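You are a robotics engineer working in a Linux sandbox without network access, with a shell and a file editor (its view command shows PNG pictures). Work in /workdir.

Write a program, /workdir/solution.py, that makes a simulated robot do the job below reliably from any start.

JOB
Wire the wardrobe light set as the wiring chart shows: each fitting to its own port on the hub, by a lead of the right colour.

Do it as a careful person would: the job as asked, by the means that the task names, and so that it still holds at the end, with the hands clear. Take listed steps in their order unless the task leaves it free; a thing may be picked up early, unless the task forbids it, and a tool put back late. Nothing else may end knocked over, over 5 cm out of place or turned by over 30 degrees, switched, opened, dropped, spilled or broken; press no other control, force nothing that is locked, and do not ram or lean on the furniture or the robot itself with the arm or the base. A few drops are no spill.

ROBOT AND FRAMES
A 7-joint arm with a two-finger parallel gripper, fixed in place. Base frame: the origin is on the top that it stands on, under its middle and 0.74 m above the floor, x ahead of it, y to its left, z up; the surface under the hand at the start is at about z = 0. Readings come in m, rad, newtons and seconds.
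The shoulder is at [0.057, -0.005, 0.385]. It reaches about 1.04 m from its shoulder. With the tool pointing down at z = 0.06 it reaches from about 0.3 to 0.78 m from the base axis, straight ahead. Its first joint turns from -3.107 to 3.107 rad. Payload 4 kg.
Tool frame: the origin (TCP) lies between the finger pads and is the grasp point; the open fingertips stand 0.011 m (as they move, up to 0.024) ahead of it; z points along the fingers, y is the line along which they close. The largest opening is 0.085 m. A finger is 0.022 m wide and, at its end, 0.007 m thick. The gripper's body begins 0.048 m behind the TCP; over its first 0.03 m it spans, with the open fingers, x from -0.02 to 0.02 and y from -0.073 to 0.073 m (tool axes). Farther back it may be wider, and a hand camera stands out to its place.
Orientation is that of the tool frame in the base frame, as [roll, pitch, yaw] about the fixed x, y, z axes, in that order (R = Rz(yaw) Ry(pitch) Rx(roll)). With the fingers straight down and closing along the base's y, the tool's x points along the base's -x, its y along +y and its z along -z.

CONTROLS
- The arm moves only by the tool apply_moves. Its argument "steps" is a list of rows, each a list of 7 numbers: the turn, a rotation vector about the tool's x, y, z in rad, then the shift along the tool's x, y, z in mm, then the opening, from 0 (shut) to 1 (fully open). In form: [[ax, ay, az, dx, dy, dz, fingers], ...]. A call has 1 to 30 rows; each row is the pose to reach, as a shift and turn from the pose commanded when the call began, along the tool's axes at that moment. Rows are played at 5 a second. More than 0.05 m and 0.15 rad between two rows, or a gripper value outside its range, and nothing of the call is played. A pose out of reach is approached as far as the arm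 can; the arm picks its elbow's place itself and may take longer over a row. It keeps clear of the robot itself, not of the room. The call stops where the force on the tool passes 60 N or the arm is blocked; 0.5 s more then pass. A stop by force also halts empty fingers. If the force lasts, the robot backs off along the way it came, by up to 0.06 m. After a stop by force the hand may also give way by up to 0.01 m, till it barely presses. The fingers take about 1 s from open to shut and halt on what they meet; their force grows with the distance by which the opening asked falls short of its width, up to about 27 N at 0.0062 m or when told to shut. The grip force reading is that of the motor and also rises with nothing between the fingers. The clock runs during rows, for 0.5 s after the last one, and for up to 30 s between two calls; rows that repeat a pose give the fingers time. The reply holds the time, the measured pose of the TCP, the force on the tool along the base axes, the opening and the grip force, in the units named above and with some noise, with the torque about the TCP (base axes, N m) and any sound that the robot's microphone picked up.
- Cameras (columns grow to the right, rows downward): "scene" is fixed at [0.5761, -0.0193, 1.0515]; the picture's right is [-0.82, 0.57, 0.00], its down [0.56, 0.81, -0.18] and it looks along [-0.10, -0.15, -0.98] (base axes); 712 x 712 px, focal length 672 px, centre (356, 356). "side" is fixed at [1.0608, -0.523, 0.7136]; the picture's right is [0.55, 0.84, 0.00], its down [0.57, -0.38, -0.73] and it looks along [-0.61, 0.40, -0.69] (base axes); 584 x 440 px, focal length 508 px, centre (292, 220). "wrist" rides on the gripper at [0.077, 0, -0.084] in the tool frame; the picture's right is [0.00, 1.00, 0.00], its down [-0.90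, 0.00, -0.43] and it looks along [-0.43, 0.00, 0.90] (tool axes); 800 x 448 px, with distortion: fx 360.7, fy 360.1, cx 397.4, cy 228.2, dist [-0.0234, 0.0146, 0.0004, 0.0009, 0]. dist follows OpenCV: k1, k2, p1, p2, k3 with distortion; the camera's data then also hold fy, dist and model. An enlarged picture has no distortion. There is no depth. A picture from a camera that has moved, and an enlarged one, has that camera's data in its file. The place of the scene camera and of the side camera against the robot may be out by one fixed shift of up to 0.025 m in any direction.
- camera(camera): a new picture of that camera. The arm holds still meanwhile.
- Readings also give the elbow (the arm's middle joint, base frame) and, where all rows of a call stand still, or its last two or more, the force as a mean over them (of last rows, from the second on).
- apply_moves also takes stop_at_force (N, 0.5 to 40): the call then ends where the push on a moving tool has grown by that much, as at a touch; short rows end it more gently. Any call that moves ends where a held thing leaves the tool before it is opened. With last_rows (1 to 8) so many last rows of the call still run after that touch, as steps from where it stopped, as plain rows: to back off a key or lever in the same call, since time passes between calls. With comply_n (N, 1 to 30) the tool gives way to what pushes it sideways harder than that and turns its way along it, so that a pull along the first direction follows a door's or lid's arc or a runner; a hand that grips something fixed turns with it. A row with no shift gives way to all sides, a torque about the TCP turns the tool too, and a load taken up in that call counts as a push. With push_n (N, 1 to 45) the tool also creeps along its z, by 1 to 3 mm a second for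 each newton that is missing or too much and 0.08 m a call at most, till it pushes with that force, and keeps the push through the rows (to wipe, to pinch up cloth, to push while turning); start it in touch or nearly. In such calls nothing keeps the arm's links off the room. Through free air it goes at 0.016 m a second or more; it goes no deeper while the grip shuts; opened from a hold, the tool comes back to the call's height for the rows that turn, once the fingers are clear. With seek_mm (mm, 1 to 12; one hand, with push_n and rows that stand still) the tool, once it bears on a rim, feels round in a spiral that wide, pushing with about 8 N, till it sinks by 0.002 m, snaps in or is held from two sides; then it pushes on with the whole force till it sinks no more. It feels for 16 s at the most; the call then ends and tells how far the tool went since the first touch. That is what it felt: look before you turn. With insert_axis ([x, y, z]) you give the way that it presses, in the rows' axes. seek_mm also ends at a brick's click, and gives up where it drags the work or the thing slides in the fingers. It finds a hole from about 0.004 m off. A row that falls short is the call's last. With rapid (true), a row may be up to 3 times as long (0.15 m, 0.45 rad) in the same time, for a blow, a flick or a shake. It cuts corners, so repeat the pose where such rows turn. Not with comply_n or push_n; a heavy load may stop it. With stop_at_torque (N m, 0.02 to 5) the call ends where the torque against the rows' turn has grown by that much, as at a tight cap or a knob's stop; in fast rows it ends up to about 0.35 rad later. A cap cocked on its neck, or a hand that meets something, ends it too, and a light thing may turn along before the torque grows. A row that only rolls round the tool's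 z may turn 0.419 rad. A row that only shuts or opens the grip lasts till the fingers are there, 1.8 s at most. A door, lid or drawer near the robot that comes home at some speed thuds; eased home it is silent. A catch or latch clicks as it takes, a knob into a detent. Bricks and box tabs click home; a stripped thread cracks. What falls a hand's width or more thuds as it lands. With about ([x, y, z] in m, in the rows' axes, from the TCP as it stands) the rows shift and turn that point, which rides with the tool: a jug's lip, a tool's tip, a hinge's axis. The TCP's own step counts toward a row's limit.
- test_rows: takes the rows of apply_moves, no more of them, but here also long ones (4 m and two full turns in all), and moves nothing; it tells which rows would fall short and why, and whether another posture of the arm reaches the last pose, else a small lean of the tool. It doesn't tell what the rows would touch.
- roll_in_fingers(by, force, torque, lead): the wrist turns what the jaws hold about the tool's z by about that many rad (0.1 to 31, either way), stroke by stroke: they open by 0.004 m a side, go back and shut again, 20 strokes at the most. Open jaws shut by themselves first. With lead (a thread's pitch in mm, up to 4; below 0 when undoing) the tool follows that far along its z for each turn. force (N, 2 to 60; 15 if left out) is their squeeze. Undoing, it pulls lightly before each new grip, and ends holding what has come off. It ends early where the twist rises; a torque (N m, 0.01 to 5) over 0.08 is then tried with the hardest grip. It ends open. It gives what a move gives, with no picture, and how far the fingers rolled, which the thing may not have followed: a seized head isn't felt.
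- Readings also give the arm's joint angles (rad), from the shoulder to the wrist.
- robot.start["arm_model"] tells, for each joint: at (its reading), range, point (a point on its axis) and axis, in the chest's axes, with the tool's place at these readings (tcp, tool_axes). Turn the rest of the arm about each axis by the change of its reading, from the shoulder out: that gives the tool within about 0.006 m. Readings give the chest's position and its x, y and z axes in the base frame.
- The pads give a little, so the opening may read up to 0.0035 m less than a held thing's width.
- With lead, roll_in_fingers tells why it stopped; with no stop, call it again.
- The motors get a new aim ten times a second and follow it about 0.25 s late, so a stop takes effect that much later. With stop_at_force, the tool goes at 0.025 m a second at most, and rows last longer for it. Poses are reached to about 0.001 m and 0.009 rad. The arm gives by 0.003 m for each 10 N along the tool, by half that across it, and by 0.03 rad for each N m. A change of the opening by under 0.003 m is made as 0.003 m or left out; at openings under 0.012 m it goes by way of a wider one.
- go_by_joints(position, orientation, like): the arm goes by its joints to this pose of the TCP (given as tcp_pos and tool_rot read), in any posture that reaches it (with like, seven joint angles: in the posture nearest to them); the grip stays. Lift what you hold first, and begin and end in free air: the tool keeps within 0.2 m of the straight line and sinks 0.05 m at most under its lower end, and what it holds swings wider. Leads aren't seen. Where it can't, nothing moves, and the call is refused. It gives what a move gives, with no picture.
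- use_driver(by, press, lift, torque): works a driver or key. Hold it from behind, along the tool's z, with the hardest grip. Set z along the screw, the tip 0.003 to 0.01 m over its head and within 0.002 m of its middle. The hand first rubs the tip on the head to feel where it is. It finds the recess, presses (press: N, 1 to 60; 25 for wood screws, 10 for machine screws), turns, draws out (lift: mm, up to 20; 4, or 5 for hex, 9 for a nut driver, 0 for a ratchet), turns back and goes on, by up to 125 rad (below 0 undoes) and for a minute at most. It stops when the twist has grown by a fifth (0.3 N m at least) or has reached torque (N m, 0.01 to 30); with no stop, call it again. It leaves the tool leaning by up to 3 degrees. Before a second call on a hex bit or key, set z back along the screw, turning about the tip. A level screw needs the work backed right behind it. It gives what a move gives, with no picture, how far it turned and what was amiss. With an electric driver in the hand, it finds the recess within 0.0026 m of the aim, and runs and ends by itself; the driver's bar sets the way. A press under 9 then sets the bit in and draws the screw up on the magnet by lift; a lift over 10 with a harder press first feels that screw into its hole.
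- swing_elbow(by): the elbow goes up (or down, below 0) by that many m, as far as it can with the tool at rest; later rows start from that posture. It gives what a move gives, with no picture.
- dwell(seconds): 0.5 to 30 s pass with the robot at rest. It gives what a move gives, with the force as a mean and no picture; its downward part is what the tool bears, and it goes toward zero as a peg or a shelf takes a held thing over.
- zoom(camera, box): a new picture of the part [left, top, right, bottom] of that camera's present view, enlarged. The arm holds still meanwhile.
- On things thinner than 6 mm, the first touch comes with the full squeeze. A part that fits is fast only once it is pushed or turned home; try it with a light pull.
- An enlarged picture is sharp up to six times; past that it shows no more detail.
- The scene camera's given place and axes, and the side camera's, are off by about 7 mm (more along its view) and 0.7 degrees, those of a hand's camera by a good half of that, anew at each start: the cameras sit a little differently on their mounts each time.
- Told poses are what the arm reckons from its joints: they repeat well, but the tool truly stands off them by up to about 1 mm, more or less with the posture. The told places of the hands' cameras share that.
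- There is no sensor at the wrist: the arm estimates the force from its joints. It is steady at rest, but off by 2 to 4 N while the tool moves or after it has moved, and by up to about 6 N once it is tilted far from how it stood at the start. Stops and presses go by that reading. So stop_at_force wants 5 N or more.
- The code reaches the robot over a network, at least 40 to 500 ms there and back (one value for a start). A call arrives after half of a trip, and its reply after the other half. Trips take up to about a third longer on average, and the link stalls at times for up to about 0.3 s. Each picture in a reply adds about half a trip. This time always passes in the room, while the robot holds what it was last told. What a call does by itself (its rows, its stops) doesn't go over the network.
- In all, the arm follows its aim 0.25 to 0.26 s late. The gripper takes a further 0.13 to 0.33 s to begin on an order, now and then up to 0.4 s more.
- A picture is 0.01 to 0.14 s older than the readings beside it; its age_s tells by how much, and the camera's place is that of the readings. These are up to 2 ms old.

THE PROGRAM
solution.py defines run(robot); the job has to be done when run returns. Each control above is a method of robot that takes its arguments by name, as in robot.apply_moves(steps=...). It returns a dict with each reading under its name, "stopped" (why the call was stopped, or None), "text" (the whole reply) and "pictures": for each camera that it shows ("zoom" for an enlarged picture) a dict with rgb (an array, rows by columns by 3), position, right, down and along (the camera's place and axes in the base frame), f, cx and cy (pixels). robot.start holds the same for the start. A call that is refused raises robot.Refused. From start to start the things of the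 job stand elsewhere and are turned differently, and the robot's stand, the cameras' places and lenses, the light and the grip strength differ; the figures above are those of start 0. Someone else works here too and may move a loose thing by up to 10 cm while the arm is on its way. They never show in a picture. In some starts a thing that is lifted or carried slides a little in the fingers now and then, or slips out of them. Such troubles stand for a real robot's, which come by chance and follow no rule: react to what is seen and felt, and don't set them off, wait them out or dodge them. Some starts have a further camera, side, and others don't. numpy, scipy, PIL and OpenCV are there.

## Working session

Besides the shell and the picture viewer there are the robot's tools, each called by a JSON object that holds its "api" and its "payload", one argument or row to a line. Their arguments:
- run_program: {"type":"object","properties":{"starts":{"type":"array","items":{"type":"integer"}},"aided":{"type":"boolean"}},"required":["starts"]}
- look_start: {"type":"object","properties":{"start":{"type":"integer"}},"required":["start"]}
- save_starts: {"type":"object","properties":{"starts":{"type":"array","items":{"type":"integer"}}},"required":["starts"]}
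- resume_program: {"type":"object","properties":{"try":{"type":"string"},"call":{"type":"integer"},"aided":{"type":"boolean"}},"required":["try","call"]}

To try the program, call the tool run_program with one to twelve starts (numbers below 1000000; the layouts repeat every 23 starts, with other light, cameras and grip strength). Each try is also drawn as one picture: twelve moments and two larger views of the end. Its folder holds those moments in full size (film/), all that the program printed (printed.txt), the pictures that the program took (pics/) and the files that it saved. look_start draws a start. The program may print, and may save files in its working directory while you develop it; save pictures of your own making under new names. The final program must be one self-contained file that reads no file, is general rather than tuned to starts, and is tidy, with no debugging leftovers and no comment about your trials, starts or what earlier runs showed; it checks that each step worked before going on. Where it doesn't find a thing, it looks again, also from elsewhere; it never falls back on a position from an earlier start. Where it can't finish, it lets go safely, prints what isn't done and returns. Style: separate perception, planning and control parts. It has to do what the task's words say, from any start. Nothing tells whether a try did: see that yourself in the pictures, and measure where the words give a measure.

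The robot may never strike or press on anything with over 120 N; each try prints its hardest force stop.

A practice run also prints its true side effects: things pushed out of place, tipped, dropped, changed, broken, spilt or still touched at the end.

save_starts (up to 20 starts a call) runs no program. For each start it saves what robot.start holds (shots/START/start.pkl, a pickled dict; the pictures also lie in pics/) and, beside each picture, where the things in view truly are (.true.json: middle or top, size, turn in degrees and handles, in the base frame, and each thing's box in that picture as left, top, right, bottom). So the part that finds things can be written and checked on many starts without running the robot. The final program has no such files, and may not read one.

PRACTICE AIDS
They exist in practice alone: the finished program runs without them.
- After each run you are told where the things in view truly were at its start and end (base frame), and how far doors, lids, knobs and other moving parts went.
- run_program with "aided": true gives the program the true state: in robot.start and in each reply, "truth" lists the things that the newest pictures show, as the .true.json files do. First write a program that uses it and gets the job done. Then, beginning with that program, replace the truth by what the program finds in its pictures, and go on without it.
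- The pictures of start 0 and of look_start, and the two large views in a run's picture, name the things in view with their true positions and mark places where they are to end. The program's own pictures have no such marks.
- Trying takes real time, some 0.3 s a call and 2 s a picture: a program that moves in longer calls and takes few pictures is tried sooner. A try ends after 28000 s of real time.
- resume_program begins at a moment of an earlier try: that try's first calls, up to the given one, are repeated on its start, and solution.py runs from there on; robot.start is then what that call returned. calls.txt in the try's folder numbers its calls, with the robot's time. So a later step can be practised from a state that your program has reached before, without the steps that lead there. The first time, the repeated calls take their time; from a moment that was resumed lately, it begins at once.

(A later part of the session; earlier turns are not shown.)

```bash
cd /workdir/dev; cat src/10_base.py src/20_picture.py src/30_kit.py
```

```text
"""Wire the wardrobe light set as its chart shows.

Perception finds the kit, reads the chart and locates plugs and cords.
Planning chooses grasps, places and arm paths that keep clear of the room.
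Control moves the arm, picks plugs up and pushes them home.
Lengths are in metres, angles in radians and forces in newtons.
"""
import itertools
import re
from collections import Counter
from contextlib import suppress
from dataclasses import dataclass, field, replace
from functools import partial
from operator import itemgetter
from typing import NamedTuple

import cv2
import numpy as np
from scipy.optimize import least_squares, linear_sum_assignment
from scipy.spatial.transform import Rotation

MM = 0.001
UP = np.array([0.0, 0.0, 1.0])

# The kit's frame: origin on the table under the middle of the hub's front face,
# x along the row of ports, y the way that plugs go in, z up.
HUB_NAMES = ("IN", "A", "B", "1", "2", "3")
FITTING_NAMES = ("LEFT DOOR", "SPOT", "DRIVER", "DRAWER", "RIGHT DOOR", "HINGE")
PORT_NAMES = HUB_NAMES + FITTING_NAMES
PORTS = MM * np.array([[x, 0, 32] for x in (-85, -51, -17, 17, 51, 85)]
                      + [[x, 90, 75] for x in (-225, -140, -40, 65, 150, 228)])
PORT_RADIUS = 3.2 * MM
PLATE_BOX = MM * np.array([[-125, 0, 0], [125, 90, 18]])
HUB_BOX = MM * np.array([[-106, 0, 18], [106, 40, 46]])
BATTEN_BOX = MM * np.array([[-268, 90, 0], [268, 157, 63]])
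FITTING_BOXES = [MM * np.array([[x - half, 90, 63], [x + half, 90 + depth, 88]])
                 for x, half, depth in zip(PORTS[6:, 0] / MM, (19, 29, 39, 35, 19, 22), (40, 64, 46, 44, 40, 40))]
WHITE_TOPPED_BOXES = [HUB_BOX, BATTEN_BOX, *FITTING_BOXES]
DARK_FITTINGS = (0, 4)
WORK_AREA = np.array([[-0.58, -0.35, 0.0], [0.59, 0.19, 0.0]])
TABLE_COLOUR = np.array([0.856, 1.0, 0.903])

# The chart leans back behind the kit; places on it are (across, up its slope).
CHART_FOOT = MM * np.array([0, 167, 0])
CHART_SLOPE = np.array([0.0, np.sin(0.49), np.cos(0.49)])
CHART_HALF_WIDTH, CHART_LENGTH = 210 * MM, 306 * MM
CHART_FITTING_ENDS = np.c_[0.762 * PORTS[6:, 0], np.full(6, 216 * MM)]
CHART_HUB_ENDS = np.c_[1.553 * PORTS[:6, 0], np.full(6, 140 * MM)]

# A plug, measured along its axis from the middle of its body toward the pin.
BODY_HALF, BODY_RADIUS = 13 * MM, 5.5 * MM
PIN_TIP, PIN_RADIUS = 22 * MM, 2.6 * MM
TAIL_END, TAIL_RADII = -23 * MM, (4.0 * MM, 2.8 * MM)
CORD_RADIUS, CORD_LENGTH = 1.8 * MM, 0.36
LEAD_LENGTH = CORD_LENGTH - 2 * TAIL_END
COLOURS = ("red", "blue", "white")

# A seated plug's middle lies this far before its port; the catch that holds it begins this far before that.
SEATED, CATCH = 13.1 * MM, 3.4 * MM
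# How far a plug that is home may seem to stand out, by sight alone and once it has snapped or been pressed hard.
HOME, NEARLY_HOME = 1.2 * MM, 2.3 * MM

# The robot's own stand, in the base frame.
STAND_BOXES = [np.array([[-0.11, -0.135, 0.06], [0.12, 0.225, 0.102]]),
               np.array([[-0.115, -0.115, 0.0], [0.115, 0.115, 0.06]]),
               np.array([[-0.10, 0.13, 0.1], [-0.03, 0.20, 1.3]]),
               np.array([[0.01, -0.05, 0.1], [0.11, 0.05, 0.42]])]

# The hand, in the tool's frame: balls (x, y, z, radius) round its body, and points on the nearly shut fingers.
HAND_BALLS = MM * np.array([[0, 0, -75, 36], [0, 42, -75, 24], [0, -42, -75, 24], [0, 0, -120, 42], [0, 0, -165, 46],
                            [85, 0, -100, 30], [62, 25, -160, 28], [62, -25, -160, 28], [-55, 0, -105, 36],
                            [0, 0, -215, 46], [0, 0, -265, 50]])
FINGER_POINTS = MM * np.array([[x, side * y, z] for x in (-11, 11) for side in (-1, 0, 1)
                               for y, z in ((15, 23), (16, 6), (22, -14), (32, -20), (42, -27), (53, -48))])
FINGERTIP, FINGER_HALF, WRIST_LENGTH = 23.7 * MM, 11 * MM, 0.3095
WIDEST_GAP, PLUG_GAP, CORD_GAP = 85 * MM, 18 * MM, 14 * MM


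# ----------------------------------------------------------------------------
# Geometry
# ----------------------------------------------------------------------------

def norm(v):
    return np.linalg.norm(v, axis=-1)


def unit(v):
    v = np.asarray(v, float)
    return v / np.maximum(norm(v), 1e-12)[..., None]


def level(v):
    """The horizontal unit vector along v."""
    return unit([v[0], v[1], 0.0])


def heading(angle):
    return np.stack([np.cos(angle), np.sin(angle), np.zeros(np.shape(angle))], -1)


def bearing(v):
    return np.arctan2(v[..., 1], v[..., 0])


def wrapped(angle):
    return (angle + np.pi) % (2 * np.pi) - np.pi


def at_height(xy, z):
    xy = np.asarray(xy, float)[..., :2]
    return np.concatenate([xy, np.full(xy.shape[:-1] + (1,), z)], -1)


def turn(rotvec):
    return Rotation.from_rotvec(rotvec).as_matrix()


def turn_vector(rot):
    return Rotation.from_matrix(rot).as_rotvec()


def box_distance(points, box):
    """Signed distance of points from a box given by its low and high corner."""
    outside = np.maximum(box[0] - points, points - box[1])
    return norm(np.maximum(outside, 0)) + np.minimum(outside.max(-1), 0)


def box_between(starts, ends, box):
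    """Whether the straight lines from starts to ends pass through a box."""
    low, high = ((corner - starts) / (ends - starts + 1e-12) for corner in box)
    return np.maximum(np.minimum(low, high).max(-1), 0) < np.minimum(np.maximum(low, high).min(-1), 1)


def lattice(xs, ys):
    return np.stack(np.meshgrid(xs, ys), -1)


def grid(xs, ys, z=0.0):
    """A list of the points of a lattice at one height."""
    return at_height(lattice(xs, ys).reshape(-1, 2), z)


@dataclass(eq=False)
class Pose:
    pos: np.ndarray
    rot: np.ndarray

    def outer(self, points):
        return np.asarray(points) @ self.rot.T + self.pos

    def inner(self, points):
        return (np.asarray(points) - self.pos) @ self.rot

    def shifted(self, by):
        return Pose(self.pos + by, self.rot)

    def toward(self, other, share):
        swing = turn_vector(self.rot.T @ other.rot)
        return Pose(self.pos + share * (other.pos - self.pos), self.rot @ turn(share * swing))

    def angle_to(self, other):
        return norm(turn_vector(self.rot.T @ other.rot))


BASE = Pose(np.zeros(3), np.eye(3))


def tool_pose(readings):
    return Pose(np.array(readings["tcp_pos"]), Rotation.from_euler("xyz", readings["tool_rot"]).as_matrix())


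def chart_frame(kit):
    across = np.array([1.0, 0.0, 0.0])
    return Pose(kit.outer(CHART_FOOT), kit.rot @ np.c_[across, CHART_SLOPE, np.cross(across, CHART_SLOPE)])


class Setback(Exception):
    """A step did not work; the robot can look again and try something else."""


# ----------------------------------------------------------------------------
# Perception: pictures
# ----------------------------------------------------------------------------

CLIPPED = 250


def bilinear(image, xy):
    """Values of an image at points (x, y), given in an array of any shape."""
    flat = np.asarray(xy, np.float32).reshape(-1, 2)
    rows = np.pad(flat, ((0, 256 - len(flat) % 256), (0, 0))).reshape(-1, 256, 2)
    values = cv2.remap(image, rows, None, cv2.INTER_LINEAR)
    return values.reshape((-1,) + image.shape[2:])[:len(flat)].reshape(np.shape(xy)[:-1] + image.shape[2:])


def ramp(x, zero, one):
    return np.clip((x - zero) / (one - zero), 0, 1)


def disc(radius):
    return cv2.getStructuringElement(cv2.MORPH_ELLIPSE, (2 * int(radius) + 1,) * 2)


def well_exposed(pixels):
    return pixels[(pixels.min(-1) > 40) & (pixels.max(-1) < CLIPPED)]


class Picture:
    """A picture with its camera; for the hand's camera also the finger gap at the time."""

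    def __init__(self, data, gap=None):
        left, _, right = np.linalg.svd(np.array([data["right"], data["down"], data["along"]], float).T)
        self.told = self.camera = Pose(np.array(data["position"], float), left @ right)
        self.raw = self.rgb = np.asarray(data["rgb"], np.float32)
        self.focal = np.array([data["f"], data.get("fy", data["f"])])
        self.centre = np.array([data["cx"], data["cy"]]) - 0.5
        self.dist = np.array(data.get("dist", np.zeros(5)), float)
        self.gap = gap

    def remount(self, error):
        """Correct the camera's told pose by a turn and a shift along its own axes."""
        self.camera = Pose(self.told.outer(error[3:]), self.told.rot @ turn(error[:3]))
        return self

    def balance(self, table_colour):
        """Take out the camera's colour cast, given the colour in which it shows the table."""
        gains = TABLE_COLOUR / table_colour
        rgb = self.raw * np.float32(gains / gains[1])
        self.rgb = np.where(self.raw > CLIPPED, rgb.max(-1, keepdims=True), rgb)
        return self

    def common_colours(self, count):
        """The colours, as the camera shows them, of the picture's most widespread hues."""
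        pixels = well_exposed(self.raw[::4, ::4])
        for _ in range(count):
            if len(pixels):
                hues = np.log(pixels / pixels[:, 1:2])
                cells, shares = np.unique(np.round(hues / 0.03), axis=0, return_counts=True)
                alike = norm(hues - 0.03 * cells[shares.argmax()]) < 0.06
                yield np.median(pixels[alike], 0)
                pixels = pixels[~alike]

    def project(self, points):
        local = self.camera.inner(points)
        depth = np.maximum(local[..., 2], 1e-3)
        x, y = np.clip(local[..., 0] / depth, -4, 4), np.clip(local[..., 1] / depth, -4, 4)
        if self.dist.any():
            k1, k2, p1, p2, k3 = self.dist
            r2 = np.minimum(x * x + y * y, 2.5)
            radial = 1 + r2 * (k1 + r2 * (k2 + r2 * k3))
            x, y = (x * radial + 2 * p1 * x * y + p2 * (r2 + 2 * x * x),
                    y * radial + 2 * p2 * x * y + p1 * (r2 + 2 * y * y))
        return np.stack([x, y], -1) * self.focal + self.centre

    def sample(self, points, image=None):
        return bilinear(self.rgb if image is None else image, self.project(points))

    def pixel_size(self, points):
        return norm(points - self.camera.pos) / self.focal[0]

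    def open_view(self):
        """1 where the gripper does not hide the scene."""
        height, width = self.rgb.shape[:2]
        if self.gap is None:
            return np.ones((height, width), np.float32)
        rays = (lattice(np.arange(width), np.arange(height)) - self.centre) / self.focal
        return np.float32(~behind_gripper(rays, self.gap))

    def shows(self, points, margin):
        """Whether points lie in the open view, with a margin in pixels."""
        return self.sample(points, cv2.erode(self.open_view(), disc(margin), borderValue=0)) > 0.99

    def hues(self):
        """Log ratios of red and of blue to green, and the log brightness, raised where the picture clips."""
        red, green, blue = cv2.split(np.log(cv2.GaussianBlur(self.rgb, (0, 0), 0.6) + 10))
        glare = ramp(self.raw.min(-1), CLIPPED - 15, CLIPPED)
        return red - green, blue - green, (red + green + blue) / 3 + 0.15 * glare


def behind_gripper(rays, gap):
    """Whether rays (x, y at unit depth) of the hand's camera may meet the gripper."""
    across, down = np.abs(rays[..., 0]), rays[..., 1]
    tips = 0.06 + 0.04 * (gap / WIDEST_GAP) ** 2
    outer_edge = 4.6 * gap + np.where(down < 0.29, 0.08 + 0.42 * down, 1.3 * down)
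    return (down > tips) & (across > 2.8 * gap - 0.04) & (across < outer_edge)

# ----------------------------------------------------------------------------
# Perception: the kit and its chart
# ----------------------------------------------------------------------------

def material_maps(picture):
    """Per material, 1 where a pixel looks like it, down to -1 where not, 0 where hidden."""
    red, blue, bright = picture.hues()
    view = picture.open_view()
    table = ramp(red, -0.03, -0.09) * ramp(blue, 0.2, 0.1)
    usual = np.median(bright[table * view > 0.5]) if (table * view).mean() > 0.03 else np.median(bright)
    maps = {"table": table,
            "wood": ramp(blue, -0.2, -0.3) * ramp(red, 0.0, 0.06),
            "white": ramp(bright - usual, 0.15, 0.3) * ramp(np.abs(red), 0.13, 0.08) * ramp(blue, -0.25, -0.18),
            "dark": ramp(bright - usual, -0.3, -0.5)}
    return {name: np.float32((1.3 * share - 0.3 - 0.7 * table * (name != "table")) * view)
            for name, share in maps.items()}


def kit_swatches():
    """Points on and round the kit, each set with its material and weight."""
    def points(xs, ys, z):
        return MM * grid(xs, ys, z)

    def tops(fittings):
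        return np.vstack([points(PORTS[6 + k, 0] / MM + np.array([-11, 0, 11]), [100, 120], 88) for k in fittings])

    between = [-257, -190, -95, 14, 116, 187, 259]
    return [("white", 2, points(np.arange(-102, 103, 34), [6, 20, 34], 46)),
            ("white", 2, tops(k for k in range(6) if k not in DARK_FITTINGS)),
            ("dark", 1, tops(DARK_FITTINGS)),
            ("wood", 2, points(between, [98, 122, 148], 63)),
            ("wood", 1, points([-118, 118], [10, 30, 50, 70], 18)),
            ("table", 1, np.vstack([points(np.arange(-120, 121, 30), [-22], 0),
                                    points([-250, -200, -150, 150, 200, 250], [10, 50], 0)]))]


def match_kit(picture, near):
    """The kit's pose that best matches the materials in a picture, and how well it does (at most 1)."""
    swatches, maps = kit_swatches(), material_maps(picture)

    def shows_near(places, material, radius):
        return picture.sample(places, cv2.dilate(maps[material], disc(radius * picture.focal[0]))) > 0.3

    def best_of(middle, span, step, angles):
        offsets = np.arange(-span, span + step / 2, step)
        places = at_height(middle[:2] + lattice(offsets, offsets).reshape(-1, 2), 0)
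        if len(places) > 2000:
            likely = shows_near(places + 0.046 * UP, "white", 0.03) & shows_near(places + 0.018 * UP, "wood", 0.07)
            places = places[likely] if likely.any() else places[:1]
        scores = np.zeros((len(angles), len(places)))
        for row, angle in zip(scores, angles):
            for material, weight, points in swatches:
                row += weight * picture.sample(places[:, None] + points @ turn(angle * UP).T, maps[material]).mean(1)
        i, j = np.unravel_index(scores.argmax(), scores.shape)
        return places[j], angles[i], scores[i, j] / sum(weight for _, weight, _ in swatches)

    if near is None:
        place, angle, _ = best_of(np.array([0.2, 0.0]), 0.85, 0.014, np.arange(0, 2 * np.pi, 0.1))
    else:
        place, angle, _ = best_of(near.pos, 0.07, 0.007, bearing(near.rot[:, 0]) + np.linspace(-0.12, 0.12, 7))
    place, angle, score = best_of(place, 0.016, 0.002, angle + np.linspace(-0.07, 0.07, 15))
    return Pose(place, turn(angle * UP)), score


def locate_kit(picture, near=None):
    """The kit's pose to a few millimetres and how well it matches, whichever common colour is the table's."""
    return max((match_kit(picture.balance(colour), near) for colour in (*picture.common_colours(4), TABLE_COLOUR)),
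               key=itemgetter(1))


def shown_table_colour(pictures, kit):
    """The colour in which one camera's pictures show the table before the kit."""
    places = kit.outer(grid(np.linspace(-0.25, 0.25, 40), np.linspace(-0.12, -0.01, 12)))
    colours = np.array([picture.sample(places, picture.raw * picture.open_view()[..., None]) for picture in pictures])
    colours = well_exposed(colours)
    return np.median(colours / colours[:, 1:2], 0) if len(colours) else TABLE_COLOUR


def find_port(picture, kit, port, reach):
    """The point of a port's face at which the picture shows its hole, or None."""
    expected = kit.outer(PORTS[port])
    facing = unit(expected - picture.camera.pos) @ kit.rot[:, 1]
    if facing < 0.3:
        return None
    pixel = picture.pixel_size(expected)
    step = np.clip(pixel / 3, 0.08 * MM, 0.2 * MM)

    def square(half):
        offsets = step * np.arange(-round(half / step), round(half / step) + 1)
        return lattice(offsets, offsets)

    radius = norm(square(4.6 * MM))
    template = np.float32(radius > PORT_RADIUS)
    if port - 6 in DARK_FITTINGS:
        template *= radius < PORT_RADIUS + 0.8 * MM
    template = cv2.GaussianBlur(template, (0, 0), sigmaX=0.7 * pixel / step, sigmaY=0.7 * pixel / step / facing)
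    face = expected + square(4.6 * MM + reach) @ kit.rot[:, [0, 2]].T
    patch = np.float32(np.sqrt(picture.sample(face).mean(-1)))
    match = cv2.matchTemplate(patch, template, cv2.TM_CCOEFF_NORMED)
    _, score, _, (col, row) = cv2.minMaxLoc(match)
    inside = 0 < min(row, col) and max(row, col) < len(match) - 1
    return face[row + len(template) // 2, col + len(template) // 2] if score > 0.65 and inside else None


def port_sightings(picture, kit, reach):
    """The ports that show in a picture, and their pixel places."""
    in_view = picture.shows(kit.outer(PORTS), 8)
    found = {port: find_port(picture, kit, port, reach) for port in np.flatnonzero(in_view)}
    ports = [port for port, place in found.items() if place is not None]
    return ports, picture.project(np.reshape([found[port] for port in ports], (-1, 3)))


def calibrate(sightings, kit):
    """From (picture, ports, pixels) triples: the kit's pose, the camera's mounting error and the misfit in pixels."""
    spread = np.r_[[0.002, 0.002, 0.1, 0.03, 0.03, 0.0006], [0.005] * 3, [0.004] * 3,
                   ([0.0006] * 3 + [0.0003] * 3) * len(sightings)]

    def moved(change):
        return Pose(at_height(kit.pos, 0) + change[3:6], turn(change[:3]) @ upright)

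    def misfits(x):
        change = x * spread
        ports = moved(change).outer(PORTS)
        return np.concatenate([(picture.remount(change[6:12] + own).project(ports[seen]) - pixels).ravel()
                               for (picture, seen, pixels), own in zip(sightings, change[12:].reshape(-1, 6))])

    def residuals(x, scale):
        misfit = misfits(x) / 0.25
        return np.r_[misfit / (1 + (misfit / scale) ** 2) ** 0.375, x]

    upright = turn(np.arctan2(kit.rot[1, 0], kit.rot[0, 0]) * UP)
    x = np.zeros(len(spread))
    for scale in (20, 2):
        x = least_squares(residuals, x, args=(scale,), max_nfev=25).x
    misfit = np.median(np.abs(misfits(x)))
    error = (x * spread)[6:12]
    for picture, _, _ in sightings:
        picture.remount(error)
    return moved(x * spread), error, misfit


def chart_frame_lines():
    """Points on the lines round the chart's hub and fittings."""
    def outline(left, right, low, high):
        return np.vstack([lattice(np.arange(left, right, 9), [low, high]).reshape(-1, 2),
                          lattice([left, right], np.arange(low, high, 4)).reshape(-1, 2)])

    boxes = [outline(x - 27.5, x + 27.5, 231, 269) for x in CHART_FITTING_ENDS[:, 0] / MM]
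    return at_height(MM * np.vstack(boxes + [outline(-167.5, 167.5, 84, 125)] * 2), 0)


def ink(picture, width):
    """How much darker each pixel is than the paper round it, from 0 to 1."""
    darkest = picture.rgb.min(-1)
    paper = cv2.morphologyEx(darkest, cv2.MORPH_CLOSE, disc(max(width, 2)))
    return np.float32(ramp((paper - darkest) / (paper + 40), 0.04, 0.3) * picture.open_view())


def locate_chart(picture, kit):
    """The chart's frame, and how much of its printed lines shows there (at most 1)."""
    usual, lines = chart_frame(kit), chart_frame_lines()
    pixel = picture.pixel_size(usual.outer([0, 0.18, 0]))
    marks = ink(picture, 5 * MM / pixel)

    def frame(x, y, angle):
        return Pose(usual.pos + kit.rot @ [x, y, 0], turn(angle * UP) @ usual.rot)

    def ranked(middle, spans, step):
        sharp = cv2.GaussianBlur(marks, (0, 0), max(0.6 * step / pixel, 0.5))
        sharp -= cv2.GaussianBlur(marks, (0, 0), (step + 4 * MM) / pixel)
        xs, ys, angles = (m + np.arange(-s, s + d / 2, d) for m, s, d in zip(middle, spans, (step, step, step / 0.2)))
        places = lattice(xs, ys).reshape(-1, 2)
        shifts = at_height(places, 0) @ kit.rot.T
        scores = [picture.sample(frame(0, 0, a).outer(lines) + shifts[:, None], sharp).mean(1) for a in angles]
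        return sorted(((row.max(), *places[row.argmax()], a) for row, a in zip(scores, angles)), reverse=True)

    rough = ranked((0, 0.02, 0), (0.2, 0.08, 0.3), 4 * MM)[:4]
    chart = frame(*max(ranked(guess[1:], (6 * MM, 6 * MM, 0.025), 0.8 * MM)[0] for guess in rough)[1:])
    return chart, picture.sample(chart.outer(lines), cv2.dilate(marks, disc(1))).mean()


@dataclass(frozen=True)
class Wire:
    hub: int
    fitting: int
    colour: str

    def __str__(self):
        return f"{PORT_NAMES[self.fitting]} to {PORT_NAMES[self.hub]} ({self.colour})"


def drawn_colour(line, paper):
    """The colour of a line, from pixels on it and on the paper beside it; None where it is unclear."""
    red, _, blue = np.log((np.median(line, (0, 1)) + 10) / (np.median(paper, (0, 1)) + 10))
    tint = blue - red
    return "white" if -0.1 < tint < 0.16 else "blue" if tint > 0.3 else "red" if tint < -0.3 else None


def read_chart(picture, chart):
    """The wires that the chart shows, or None where it cannot be read with certainty."""
    def strip(fitting, hub, offsets, image=None):
        line = np.linspace(CHART_FITTING_ENDS[fitting], CHART_HUB_ENDS[hub], 60)
        across = unit(line[-1] - line[0])[::-1] * [1, -1]
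        return picture.sample(chart.outer(at_height(line[:, None] + MM * np.outer(offsets, across), 0)), image)

    def inked(fitting, hub):
        edges = [strip(fitting, hub, side * np.linspace(1, 4, 7), marks).max(1) for side in (-1, 1)]
        return np.mean(np.minimum(*edges) > 0.25)

    marks = ink(picture, 5 * MM / picture.pixel_size(chart.outer([0, 0.18, 0])))
    drawn = np.array([[inked(fitting, hub) for hub in range(6)] for fitting in range(6)])
    wires = []
    for fitting, hub in zip(*linear_sum_assignment(-drawn)):
        colour = drawn_colour(strip(fitting, hub, [0]), strip(fitting, hub, [-10, 10]))
        if colour is None or drawn[fitting, hub] < max(0.8, np.delete(drawn[fitting], hub).max() + 0.15):
            return None
        wires.append(Wire(int(hub), 6 + int(fitting), colour))
    return wires
```

```bash
cd /workdir/dev; cat src/40_leads.py
```

```text
# ----------------------------------------------------------------------------
# Perception: leads
# ----------------------------------------------------------------------------

WHITE_LAYER, TABLE_LAYER = COLOURS.index("white"), len(COLOURS)


def colour_layers(picture, pixel):
    """How much each pixel looks like a red, blue or white lead, or like the table."""
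    red, blue, bright = picture.hues()
    green = (red < -0.04) & (red + blue < -0.09) & (bright > 3.9)
    if green.mean() > 0.04:
        table = [np.median(channel[green]) for channel in (red, blue, bright)]
    else:
        table = [-0.16, -0.08, np.percentile(bright, 90) - 0.5]
    red, blue, bright = red - table[0], blue - table[1], bright - table[2]
    bare = ramp(red, 0.09, 0.05) * ramp(blue, 0.2, 0.12) * ramp(blue, -0.25, -0.15) * ramp(bright, -1.3, -1.0)
    weight = np.float32(bare * ramp(bright, 0.35, 0.2))
    window = (2 * int(0.025 / pixel) + 1,) * 2
    shade = cv2.blur(weight * np.float32(bright), window) / (cv2.blur(weight, window) + 0.02)
    white = np.minimum.reduce([ramp(bright - shade, 0.08, 0.28), ramp(red, 0.04, 0.085), ramp(red, 0.36, 0.28),
                               ramp(blue, -0.12, -0.05), ramp(blue, 0.3, 0.2)])
    return np.float32(np.dstack([ramp(red, 0.4, 0.75) * ramp(red + blue, 0.25, 0.5),
                                 ramp(blue, 0.17, 0.42) * ramp(bright, -1.6, -1.3) * ramp(red, 0.25, 0.1),
                                 white, bare]))


@dataclass(eq=False)
class Piece:
    """A plug or a short piece of cord; its axis points toward the pin."""
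    colour: str
    centre: np.ndarray
    axis: np.ndarray
    is_plug: bool = True

    @property
    def radius(self):
        return BODY_RADIUS if self.is_plug else CORD_RADIUS

    def at(self, along):
        return self.centre + np.multiply.outer(along, self.axis)


def mean_cover(sample, centres, axes, alongs, acrosses):
    """The mean of a layer, read by sample(points), over a grid round each pose (millimetres along and across)."""
    along, across = MM * lattice(alongs, acrosses).reshape(-1, 2).T
    return sample(centres[..., None, :] + along[:, None] * axes[..., None, :]
                  + across[:, None] * unit(np.cross(UP, axes))[..., None, :]).mean(-1)


def clutter(sample, piece):
    """The share of the fingers' places beside a piece that leads take up."""
    acrosses = np.r_[7:10.5:0.5, 10.5:17] if piece.is_plug else np.arange(6, 16)
    return mean_cover(sample, piece.centre, piece.axis, np.arange(-15, 14), np.r_[-acrosses, acrosses])


def cord_likeness(sample, centres, axes):
    """How much a colour layer looks like a cord at each pose (at most 1)."""
    cover = partial(mean_cover, sample, centres, axes, np.arange(-10, 11, 2.5))
    return cover([-1.6, -0.8, 0, 0.8, 1.6]) - cover([-3.4, -2.6, 2.6, 3.4])


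def plug_likeness(sample, centres, axes):
    """How much a colour layer looks like a plug at each pose (at most 1)."""
    cover = partial(mean_cover, sample, centres, axes)
    body = cover([-11, -5, 0, 5, 11], [-3.8, 0, 3.8])
    left, right = cover([-10, -3, 4, 11], [7.8]), cover([-10, -3, 4, 11], [-7.8])
    tail = 0.5 * cover([-15, -18], [-2.6, 2.6]) + 0.5 * cover([-21, -24, -27, -30], [0])
    ahead = 0.5 * cover([15.5, 18], [-4.4, 4.4]) + 0.5 * cover([24, 27, 30], [-1, 1])
    return (1.6 * body - 1 + 0.4 * tail - 0.4 * ahead - 0.15 * cover([-17, -21], [-5.8, 5.8])
            - 0.4 * np.minimum(left, right) - 0.15 * np.maximum(left, right))


class TableMap:
    """The table seen from above, pieced together from pictures; a cell is a millimetre wide."""

    LOW, SIZE, HEIGHT = np.array([-0.72, -0.52]), (860, 1440), 3.5 * MM

    def __init__(self, kit):
        self.kit = kit
        self.layers = np.zeros(self.SIZE + (4,), np.float32)
        self.quality = np.zeros(self.SIZE, np.float32)
        self.source = np.zeros(self.SIZE, np.uint8)
        self.cameras = []

    def places(self, cells):
        return self.kit.outer(at_height(self.LOW + MM * np.asarray(cells), self.HEIGHT))

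    def cells(self, places):
        return (self.kit.inner(places)[..., :2] - self.LOW) / MM

    def sample(self, places, image):
        return bilinear(image, self.cells(places))

    def add(self, picture, screens):
        """Paste a picture in, but for what the screens (boxes with their frames) hide."""
        def spread(values):
            return cv2.resize(np.float32(values), (cols, rows))

        def behind(boxes, margin):
            return np.any([box_between(frame.inner(eye), frame.inner(places), box + [[-margin], [margin]])
                           for frame, box in boxes], 0)

        (rows, cols), eye = self.SIZE, picture.camera.pos
        places = self.places(lattice(np.arange(1.5, cols, 4), np.arange(1.5, rows, 4)))
        pixels = spread(picture.project(places))
        quality = spread(unit(eye - places)[..., 2] ** 2 * MM / picture.pixel_size(places) * ~behind(screens, 0.0))
        quality *= cv2.remap(picture.open_view(), pixels, None, cv2.INTER_LINEAR) > 0.99
        pixel = 1.2 * eye[2] / picture.focal[0]
        layers = colour_layers(picture, pixel)
        white, width = np.uint8(layers[..., WHITE_LAYER] > 0.3), int(0.03 / pixel)
        broad = cv2.morphologyEx(white, cv2.MORPH_OPEN, np.ones((width, width)))
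        layers[..., WHITE_LAYER] *= cv2.dilate(broad, disc(3)) == 0
        layers = cv2.remap(layers, pixels, None, cv2.INTER_LINEAR)
        layers[..., WHITE_LAYER] *= 1 - spread(behind([(self.kit, box) for box in WHITE_TOPPED_BOXES], 3 * MM))
        better = quality > 1.25 * self.quality
        self.layers[better], self.quality[better] = layers[better], quality[better]
        self.source[better] = len(self.cameras)
        self.cameras.append(eye)

    def top(self):
        """Where the table is."""
        bare = cv2.morphologyEx(np.uint8(self.layers[..., TABLE_LAYER] > 0.5), cv2.MORPH_OPEN, np.ones((9, 9)))
        _, labels, stats, _ = cv2.connectedComponentsWithStats(cv2.dilate(bare, np.ones((25, 25))))
        areas = np.r_[0, stats[1:, cv2.CC_STAT_AREA]]
        points = cv2.findNonZero(bare * (areas > 0.15 * areas.max())[labels])
        mask = np.zeros(self.SIZE, np.uint8)
        if points is not None:
            cv2.fillConvexPoly(mask, cv2.convexHull(points), 1)
        return mask

    def ray_from(self, place):
        col, row = np.clip(np.int32(self.cells(place)), 0, np.array(self.SIZE[::-1]) - 1)
        return self.cameras[self.source[row, col]] - place

    def showing_place(self, point):
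        """Where a point above the table shows on the map."""
        ray = self.ray_from(point)
        return point + (self.HEIGHT - point[2]) / ray[2] * ray

    def resting_place(self, place, radius):
        """Where a thing that shows at a place truly lies, as it may rest on the kit."""
        ray = self.ray_from(place)
        points = place + np.outer((radius + np.linspace(0.1, 0, 201) - place[2]) / ray[2], ray)
        return points[np.argmax(points[:, 2] <= support_height(self.kit, points) + radius + 1e-4)]


def support_height(kit, places):
    """The height of the table or of the kit's top at each place."""
    flat = kit.inner(places)[..., :2]
    return np.max([box[1, 2] * ((flat > box[0, :2]) & (flat < box[1, :2])).all(-1)
                   for box in (PLATE_BOX, *WHITE_TOPPED_BOXES)], 0)


def find_plugs(table, layer, colour):
    """The plugs of one colour on the map, the clearest first."""
    thick = cv2.GaussianBlur(layer, (0, 0), 3.0)
    cells = 2 * np.argwhere(thick[::2, ::2] > 0.68)[:4000, ::-1]
    if not len(cells):
        return []

    def sample(points):
        return table.sample(points, layer)

    def best_axes(centres, angles):
        scores = plug_likeness(sample, centres[:, None], heading(angles)[None])
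        return scores.max(1), angles[scores.argmax(1)]

    centres = table.places(cells)
    scores, angles = best_axes(centres, np.arange(0, 2 * np.pi, np.pi / 18))
    nudges = at_height(0.7 * MM * lattice(np.arange(-3, 4), np.arange(-3, 4)).reshape(-1, 2), 0)
    plugs = []
    while scores.max() > 0.35:
        k = scores.argmax()
        fine, fine_angles = best_axes(centres[k] + nudges, angles[k] + np.linspace(-0.15, 0.15, 11))
        plug = Piece(colour, centres[k] + nudges[fine.argmax()], heading(fine_angles[fine.argmax()]))
        offsets = centres - plug.centre
        scores[(np.abs(offsets @ plug.axis) < 0.026) & (norm(np.cross(offsets, plug.axis)) < 0.008)] = 0
        if fine.max() > 0.5:
            plugs.append(plug)
    return plugs


@dataclass(eq=False)
class Cord:
    """A stretch of cord from a plug to wherever it could be followed, which may be the far plug."""
    plug: Piece
    points: np.ndarray
    far_plug: Piece = None

    STEP = 4 * MM

    def whole(self):
        """The line from pin to pin, as far as it is known."""
        return np.vstack([self.plug.at(PIN_TIP), self.points] + ([self.far_plug.at(PIN_TIP)] if self.far_plug else []))

    def join(self, other):
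        """Make whole cords of two stretches that end together, as at a kink."""
        misfit = abs((len(self.points) + len(other.points)) * self.STEP - CORD_LENGTH)
        meet = norm(self.points[-1] - other.points[-1]) < 0.035
        if meet and misfit < 0.07 and not self.far_plug and not other.far_plug:
            self.points = np.vstack([self.points, other.points[::-1]])
            other.points, self.far_plug, other.far_plug = self.points[::-1], other.plug, self.plug

    def may_be(self, other):
        """Whether both may belong to the same lead."""
        return self is other or (self.plug.colour == other.plug.colour
                                 and self.far_plug in (None, other.plug) and other.far_plug in (None, self.plug))


def cord_gains(table, layer):
    """What following a cord gains at each cell: most on its middle, a loss on the bare table."""
    near = cv2.GaussianBlur(layer, (0, 0), 1.1)
    ridge = near - 0.35 * cv2.GaussianBlur(layer, (0, 0), 3.0)
    bare = table.layers[..., TABLE_LAYER] * (1 - near)
    return np.float32(np.minimum(2.0 * ridge, 1.1 + 0.3 * ridge) - 0.3 - 0.7 * bare)


def follow_cord(table, gains, start, ends):
    """The smooth line along which a cord runs from a plug, perhaps to one of the plugs in ends."""
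    bends = np.array([-0.42, -0.28, -0.16, -0.07, 0, 0.07, 0.16, 0.28, 0.42])
    paths, angles, totals = start.at(TAIL_END)[None, None], bearing(-start.axis[None]), np.zeros(1)
    best = (0.0, paths[0], None)
    for step in range(1, int(1.1 * CORD_LENGTH / Cord.STEP)):
        angles = (angles[:, None] + bends).ravel()
        parents = np.repeat(np.arange(len(paths)), len(bends))
        ways = heading(angles)
        places = paths[parents, -1] + Cord.STEP * ways
        gain = (table.sample(places, gains) + table.sample(places - 0.5 * Cord.STEP * ways, gains)) / 2
        if step > 8:
            gain -= 1.2 * (norm(paths[parents, :-6] - places[:, None]).min(1) < 2.8 * MM)
        for plug in ends:
            gain -= 1.5 * (norm(places[:, None] - plug.at(MM * np.array([-14, -7, 0, 7]))).min(1) < 5 * MM)
        totals = totals[parents] + gain - 5 * np.tile(bends, len(paths)) ** 2
        order = np.argsort(-totals)
        keys = np.round(np.c_[places[order, :2] / (2 * MM), angles[order] / 0.2])
        keep = order[np.sort(np.unique(keys, axis=0, return_index=True)[1])[:70]]
        paths = np.concatenate([paths[parents[keep]], places[keep, None]], 1)
        angles, totals, ways = angles[keep], totals[keep], ways[keep]
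        if totals[0] > best[0]:
            best = (totals[0], paths[0], None)
        misfit = abs(step * Cord.STEP - CORD_LENGTH)
        for plug in ends if misfit < 0.06 else ():
            arrived = np.flatnonzero((norm(paths[:, -1] - plug.at(TAIL_END)) < 4.5 * MM) & (ways @ plug.axis > 0.7))
            if len(arrived) and totals[arrived[0]] + 25 - 200 * misfit > best[0]:
                best = (totals[arrived[0]] + 25 - 200 * misfit, paths[arrived[0]], plug)
        if totals[0] < best[0] - (30 if best[2] else 9):
            break
    return Cord(start, *best[1:])


class Scene:
    """What lies on the table: the plugs of some colours with their cords, and the free room."""

    def __init__(self, table, colours, plugged):
        self.table, self.top = table, table.top()
        self.layers = {colour: table.layers[..., COLOURS.index(colour)] * self.top for colour in colours}
        self.leads = np.float32(table.layers[..., :TABLE_LAYER].max(-1))
        self.edge = MM * cv2.distanceTransform(self.top, cv2.DIST_L2, 3)
        self.loose, self.seated = [], {}
        for colour in colours:
            self.trace(colour, [port for port in plugged if plugged[port] == colour])
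        pins = [np.int32(table.cells(cord.plug.at([BODY_HALF, PIN_TIP]))) for cord in self.loose]
        cv2.polylines(self.leads, pins, False, 1.0, 6)

    def trace(self, colour, ports):
        def shows(plug, seat):
            return norm(np.cross(unit(table.ray_from(plug.centre)), seat - plug.centre)) < 0.016

        table, layer, inward = self.table, self.layers[colour], self.table.kit.rot[:, 1]
        seats = dict(zip(ports, table.kit.outer(PORTS[ports]) - SEATED * inward))
        found = find_plugs(table, layer, colour)[:14]
        loose = [plug for plug in found if not any(shows(plug, seat) for seat in seats.values())]
        seated = {port: next((plug for plug in found if shows(plug, seat) and plug.axis @ inward > 0.9),
                             Piece(colour, table.showing_place(seat), inward)) for port, seat in seats.items()}
        gains, plugs = cord_gains(table, layer), loose + list(seated.values())
        cords = {plug: follow_cord(table, gains, plug, [end for end in plugs if end is not plug]) for plug in plugs}
        for first, second in itertools.combinations(cords.values(), 2):
            first.join(second)
        self.loose += [cords[plug] for plug in loose]
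        self.seated.update({port: cords[plug] for port, plug in seated.items()})

    def crossings(self, cord):
        """About how many cords of other colours lie over a cord."""
        points = np.linspace(cord.points[:-1], cord.points[1:], 4, endpoint=False)
        hidden = (self.leads_at(points) > 0.5) & (self.colour_at(points, cord.plug.colour) < 0.3)
        return min(hidden.sum() * Cord.STEP / 4 / (2 * CORD_RADIUS), 3)

    def colour_at(self, places, colour):
        return self.table.sample(places, self.layers[colour])

    def leads_at(self, places):
        return self.table.sample(places, self.leads)

    def edge_distance(self, places):
        return self.table.sample(places, self.edge)

    def room_without(self, cord):
        """A function that tells the free room round places once a lead has been lifted."""
        bare = np.uint8(self.table.layers[..., TABLE_LAYER] > 0.3)
        leads = cv2.morphologyEx(np.uint8(self.leads > 0.6), cv2.MORPH_OPEN, np.ones((2, 2)))
        for image, value in ((bare, 1), (leads, 0)):
            cv2.polylines(image, [np.int32(self.table.cells(cord.whole()))], False, value, 18)
        free = MM * cv2.distanceTransform(cv2.medianBlur(bare, 9) * (1 - leads), cv2.DIST_L2, 3)
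        return partial(self.table.sample, image=np.float32(np.minimum(free, self.edge - 0.03)))


def plug_outline(centre, axis, eye, parts):
    """Points on a plug's outline as seen from the eye, and points just outside them."""
    toward = eye - centre - ((eye - centre) @ axis) * axis
    near, side = unit(toward), unit(np.cross(axis, toward))
    behind = (eye - centre) @ axis < 0
    on, off = [], []

    def flanks(alongs, radii):
        for sign in (-1, 1):
            lean = radii / norm(toward)
            outward = np.outer(lean, near) + np.outer(sign * np.sqrt(1 - lean ** 2), side)
            on.append(centre + np.outer(alongs, axis) + radii[:, None] * outward)
            off.append(outward)

    def rim(along, radius, angles, end):
        half = 1 if behind == (end > 0) else -1
        spokes = np.outer(half * np.cos(angles), near) + np.outer(np.sin(angles), side)
        points = centre + along * axis + radius * spokes
        tangents = np.outer(-half * np.sin(angles), near) + np.outer(np.cos(angles), side)
        outward = unit(np.cross(tangents, eye - points))
        on.append(points)
        off.append(outward * np.sign(end * outward @ axis)[:, None])

    rim(BODY_HALF, BODY_RADIUS - 0.4 * MM, np.linspace(-1.1, 1.1, 14), 1)
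    rim(-BODY_HALF, BODY_RADIUS - 0.6 * MM, np.outer([-1, 1], np.linspace(1.0, 1.3, 5)).ravel(), -1)
    rim(TAIL_END, TAIL_RADII[1], np.outer([-1, 1], np.linspace(0.9, 1.15, 3)).ravel(), -1)
    alongs = np.linspace(-16 * MM, TAIL_END + MM, 7)
    flanks(alongs, np.interp(alongs, [TAIL_END, -BODY_HALF], TAIL_RADII[::-1]))
    if "body" in parts:
        flanks(np.linspace(-12 * MM, 12 * MM, 16), np.full(16, BODY_RADIUS))
    coloured = sum(map(len, on))
    if "pin" in parts:
        flanks(np.linspace(17.5 * MM, 19 * MM, 3), np.full(3, PIN_RADIUS))
        ball = centre + (PIN_TIP - PIN_RADIUS) * axis
        onward = unit(np.cross(eye - ball, side))
        angles = np.linspace(-1.2, 1.2, 9)
        outward = np.outer(np.cos(angles), onward * np.sign(onward @ axis)) + np.outer(np.sin(angles), side)
        on.append(ball + PIN_RADIUS * outward)
        off.append(outward)
    return np.vstack(on), np.vstack(off), coloured


def edge_strengths(picture, colour, points, outward, coloured, offsets):
    """How well an edge of the plug shows at offsets outward from each outline point."""
    width = max(0.9 * picture.pixel_size(points[0]), 0.15 * MM)
    inner, outer = (picture.sample(points[:, None] + (offsets + aside)[:, None] * outward[:, None])
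                    for aside in (-width, width))
    change = np.sqrt(inner + 5) - np.sqrt(outer + 5)
    tint = {"red": [1.0, -0.8, -0.2], "blue": [-0.6, -0.4, 1.0], "white": [0.8, -0.3, 0.5]}[colour]
    strength = np.maximum(change @ tint, 0.3 * norm(change))
    strength[coloured:] = 0.6 * norm(change[coloured:])
    return strength


def fit_outline(pictures, colour, pose_of, start, spread, parts, reaches):
    """Fit a plug's outline to the pictures' edges.

    pose_of(x) gives the centre and the axis; x is expected within spread of zero.
    Returns x and the share of the outline that lies on an edge.
    """
    x = np.array(start, float)
    for reach in reaches:
        offsets = np.linspace(-reach, reach, 31)
        slopes, gaps, weights = [], [], []
        for picture in pictures:
            points, outward, coloured = plug_outline(*pose_of(x), picture.camera.pos, parts)
            strength = edge_strengths(picture, colour, points, outward, coloured, offsets)
            strength *= np.exp(-0.5 * (offsets / reach) ** 2)
            gaps.append(offsets[strength.argmax(1)])
            weights.append(ramp(strength.max(1), 0.15, 0.7))
            nudged = [plug_outline(*pose_of(x + d), picture.camera.pos, parts)[0] for d in 1e-3 * np.diag(spread)]
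            slopes.append(((nudged - points) * outward).sum(2).T / 1e-3)
        slopes, gaps, weights = np.clip(np.vstack(slopes), -0.05, 0.05), np.concatenate(gaps), np.concatenate(weights)
        change, scale = np.zeros(len(x)), max(0.2 * reach, 0.15 * MM)
        for _ in range(6):
            trust = weights / (1 + ((gaps - slopes @ change) / scale) ** 2) / (2 * scale) ** 2
            change = np.linalg.solve(slopes.T * trust @ slopes + np.eye(len(x)), slopes.T * trust @ gaps - x / spread)
        x += change * spread
    return x, np.mean((weights > 0.3) & (np.abs(gaps - slopes @ change) < 0.4 * MM))


def search_level(likeness, expected):
    """The pose near an expected piece, at its height, at which likeness(centres, axes) is greatest."""
    centre, axis = expected.centre, expected.axis
    for step, count, swing in ((1.5 * MM, 14, 0.4), (0.3 * MM, 6, 0.08)):
        offsets = step * np.arange(-count, count + 1)
        shifts = lattice(offsets if expected.is_plug else [0], offsets).reshape(-1, 2) @ [axis, np.cross(UP, axis)]
        centres, axes = centre + shifts, heading(bearing(axis) + np.linspace(-swing, swing, 9))
        scores = likeness(centres[:, None], axes[None]) - 12 * norm(shifts)[:, None]
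        i, j = np.unravel_index(scores.argmax(), scores.shape)
        centre, axis = centres[i], axes[j]
    return replace(expected, centre=centre, axis=axis)


def search_ray(likenesses, piece, eye):
    """The pose, looking the same from the eye, on which several views agree best; None where they do not."""
    ray = unit(eye - piece.centre)
    heights, slopes = np.arange(piece.radius, 0.1, 0.5 * MM), np.linspace(-0.7, 0.7, 15)
    centres = piece.centre + np.outer((heights - piece.centre[2]) / ray[2], ray)
    axes = unit(piece.axis + np.outer(slopes, ray))
    scores = np.mean([likeness(centres[:, None], axes[None]) for likeness in likenesses], 0)
    sunk = np.abs(axes[:, 2]) * (0.012 if piece.is_plug else 0.03) > heights[:, None] - piece.radius + MM
    i, j = np.unravel_index(np.argmax(scores - 2 * heights[:, None] - 0.15 * np.abs(slopes) - sunk), scores.shape)
    return replace(piece, centre=centres[i], axis=axes[j]) if scores[i, j] > 0.4 else None


def refine_plug(pictures, plug):
    """The exact pose of a lying plug, or None where its outline does not show."""
    def pose_of(x):
        return plug.centre + x[:3], unit(plug.axis + x[3] * np.cross(UP, plug.axis) + x[4] * UP)

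    x, share = fit_outline(pictures, plug.colour, pose_of, np.zeros(5), np.array([0.004, 0.004, 0.006, 0.2, 0.3]),
                           ["body"], MM * np.array([2.0, 1.4, 1.0, 0.7, 0.7]))
    return Piece(plug.colour, *pose_of(x)) if share > 0.5 else None


def measure_piece(pictures, expected):
    """From two close pictures, a lying piece's pose and the clutter beside it; None where it is not there."""
    layers = [colour_layers(picture, picture.pixel_size(expected.centre)) for picture in pictures]
    samples = [partial(picture.sample, image=layer[..., COLOURS.index(expected.colour)].copy())
               for picture, layer in zip(pictures, layers)]
    likenesses = [partial(plug_likeness if expected.is_plug else cord_likeness, sample) for sample in samples]
    piece = search_ray(likenesses, search_level(likenesses[0], expected), pictures[0].camera.pos)
    if piece and piece.is_plug:
        piece = refine_plug(pictures, piece)
    leads_at = partial(pictures[0].sample, image=layers[0][..., :TABLE_LAYER].max(-1))
    return (piece, clutter(leads_at, piece)) if piece else None


def measure_held_plug(picture, tool, held):
    """The pose in the tool's frame of the plug between the fingers; its distance from the camera is taken from held."""
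    def moved(x):
        return replace(held, centre=held.centre + x[0] * across + [0, x[1], 0], axis=turn([0, x[2], 0]) @ held.axis)

    def pose_of(x):
        return tool.outer(moved(x).centre), tool.rot @ moved(x).axis

    across = unit(np.cross(held.centre - tool.inner(picture.camera.pos), [0, 1, 0]))
    spread, reaches = np.array([0.004, 0.001, 0.15]), MM * np.array([1.8, 1.2, 0.7, 0.5])
    fits = []
    for pitches, enough in (([0.0], 0.85), ([-0.25, 0.25, -0.5, 0.5], 0.65)):
        fits += [fit_outline([picture], held.colour, pose_of, [along, 0, pitch], spread, ["pin"], reaches)
                 for along, pitch in itertools.product(MM * np.arange(-6, 7, 2), pitches)]
        x, share = max(fits, key=lambda fit: fit[1] - 0.02 * norm(fit[0] / spread))
        if share > enough:
            return moved(x)
    return None


def measure_plugged(picture, kit, mouth, colour, parts):
    """The pose of the plug whose pin is in a port, or None where no such plug shows there."""
    def pose_of(x):
        axis = kit.rot @ unit([x[2], 1, x[3]])
        return mouth + x[1] * kit.rot[:, 0] - (SEATED + x[0]) * axis, axis

    fits = [fit_outline([picture], colour, pose_of, [gap, 0, 0, 0], np.array([0.006, 0.001, 0.06, 0.12]), parts,
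                        MM * np.array([2.0, 1.4, 1.0, 0.7, 0.7])) for gap in (0, CATCH, 2 * CATCH)]
    x, share = max(fits, key=lambda fit: fit[1])
    return Piece(colour, *pose_of(x)) if share > 0.55 else None


def seat_gap(plug, mouth):
    """How far a plug stands out from its seat."""
    return (mouth - plug.centre) @ plug.axis - SEATED
```

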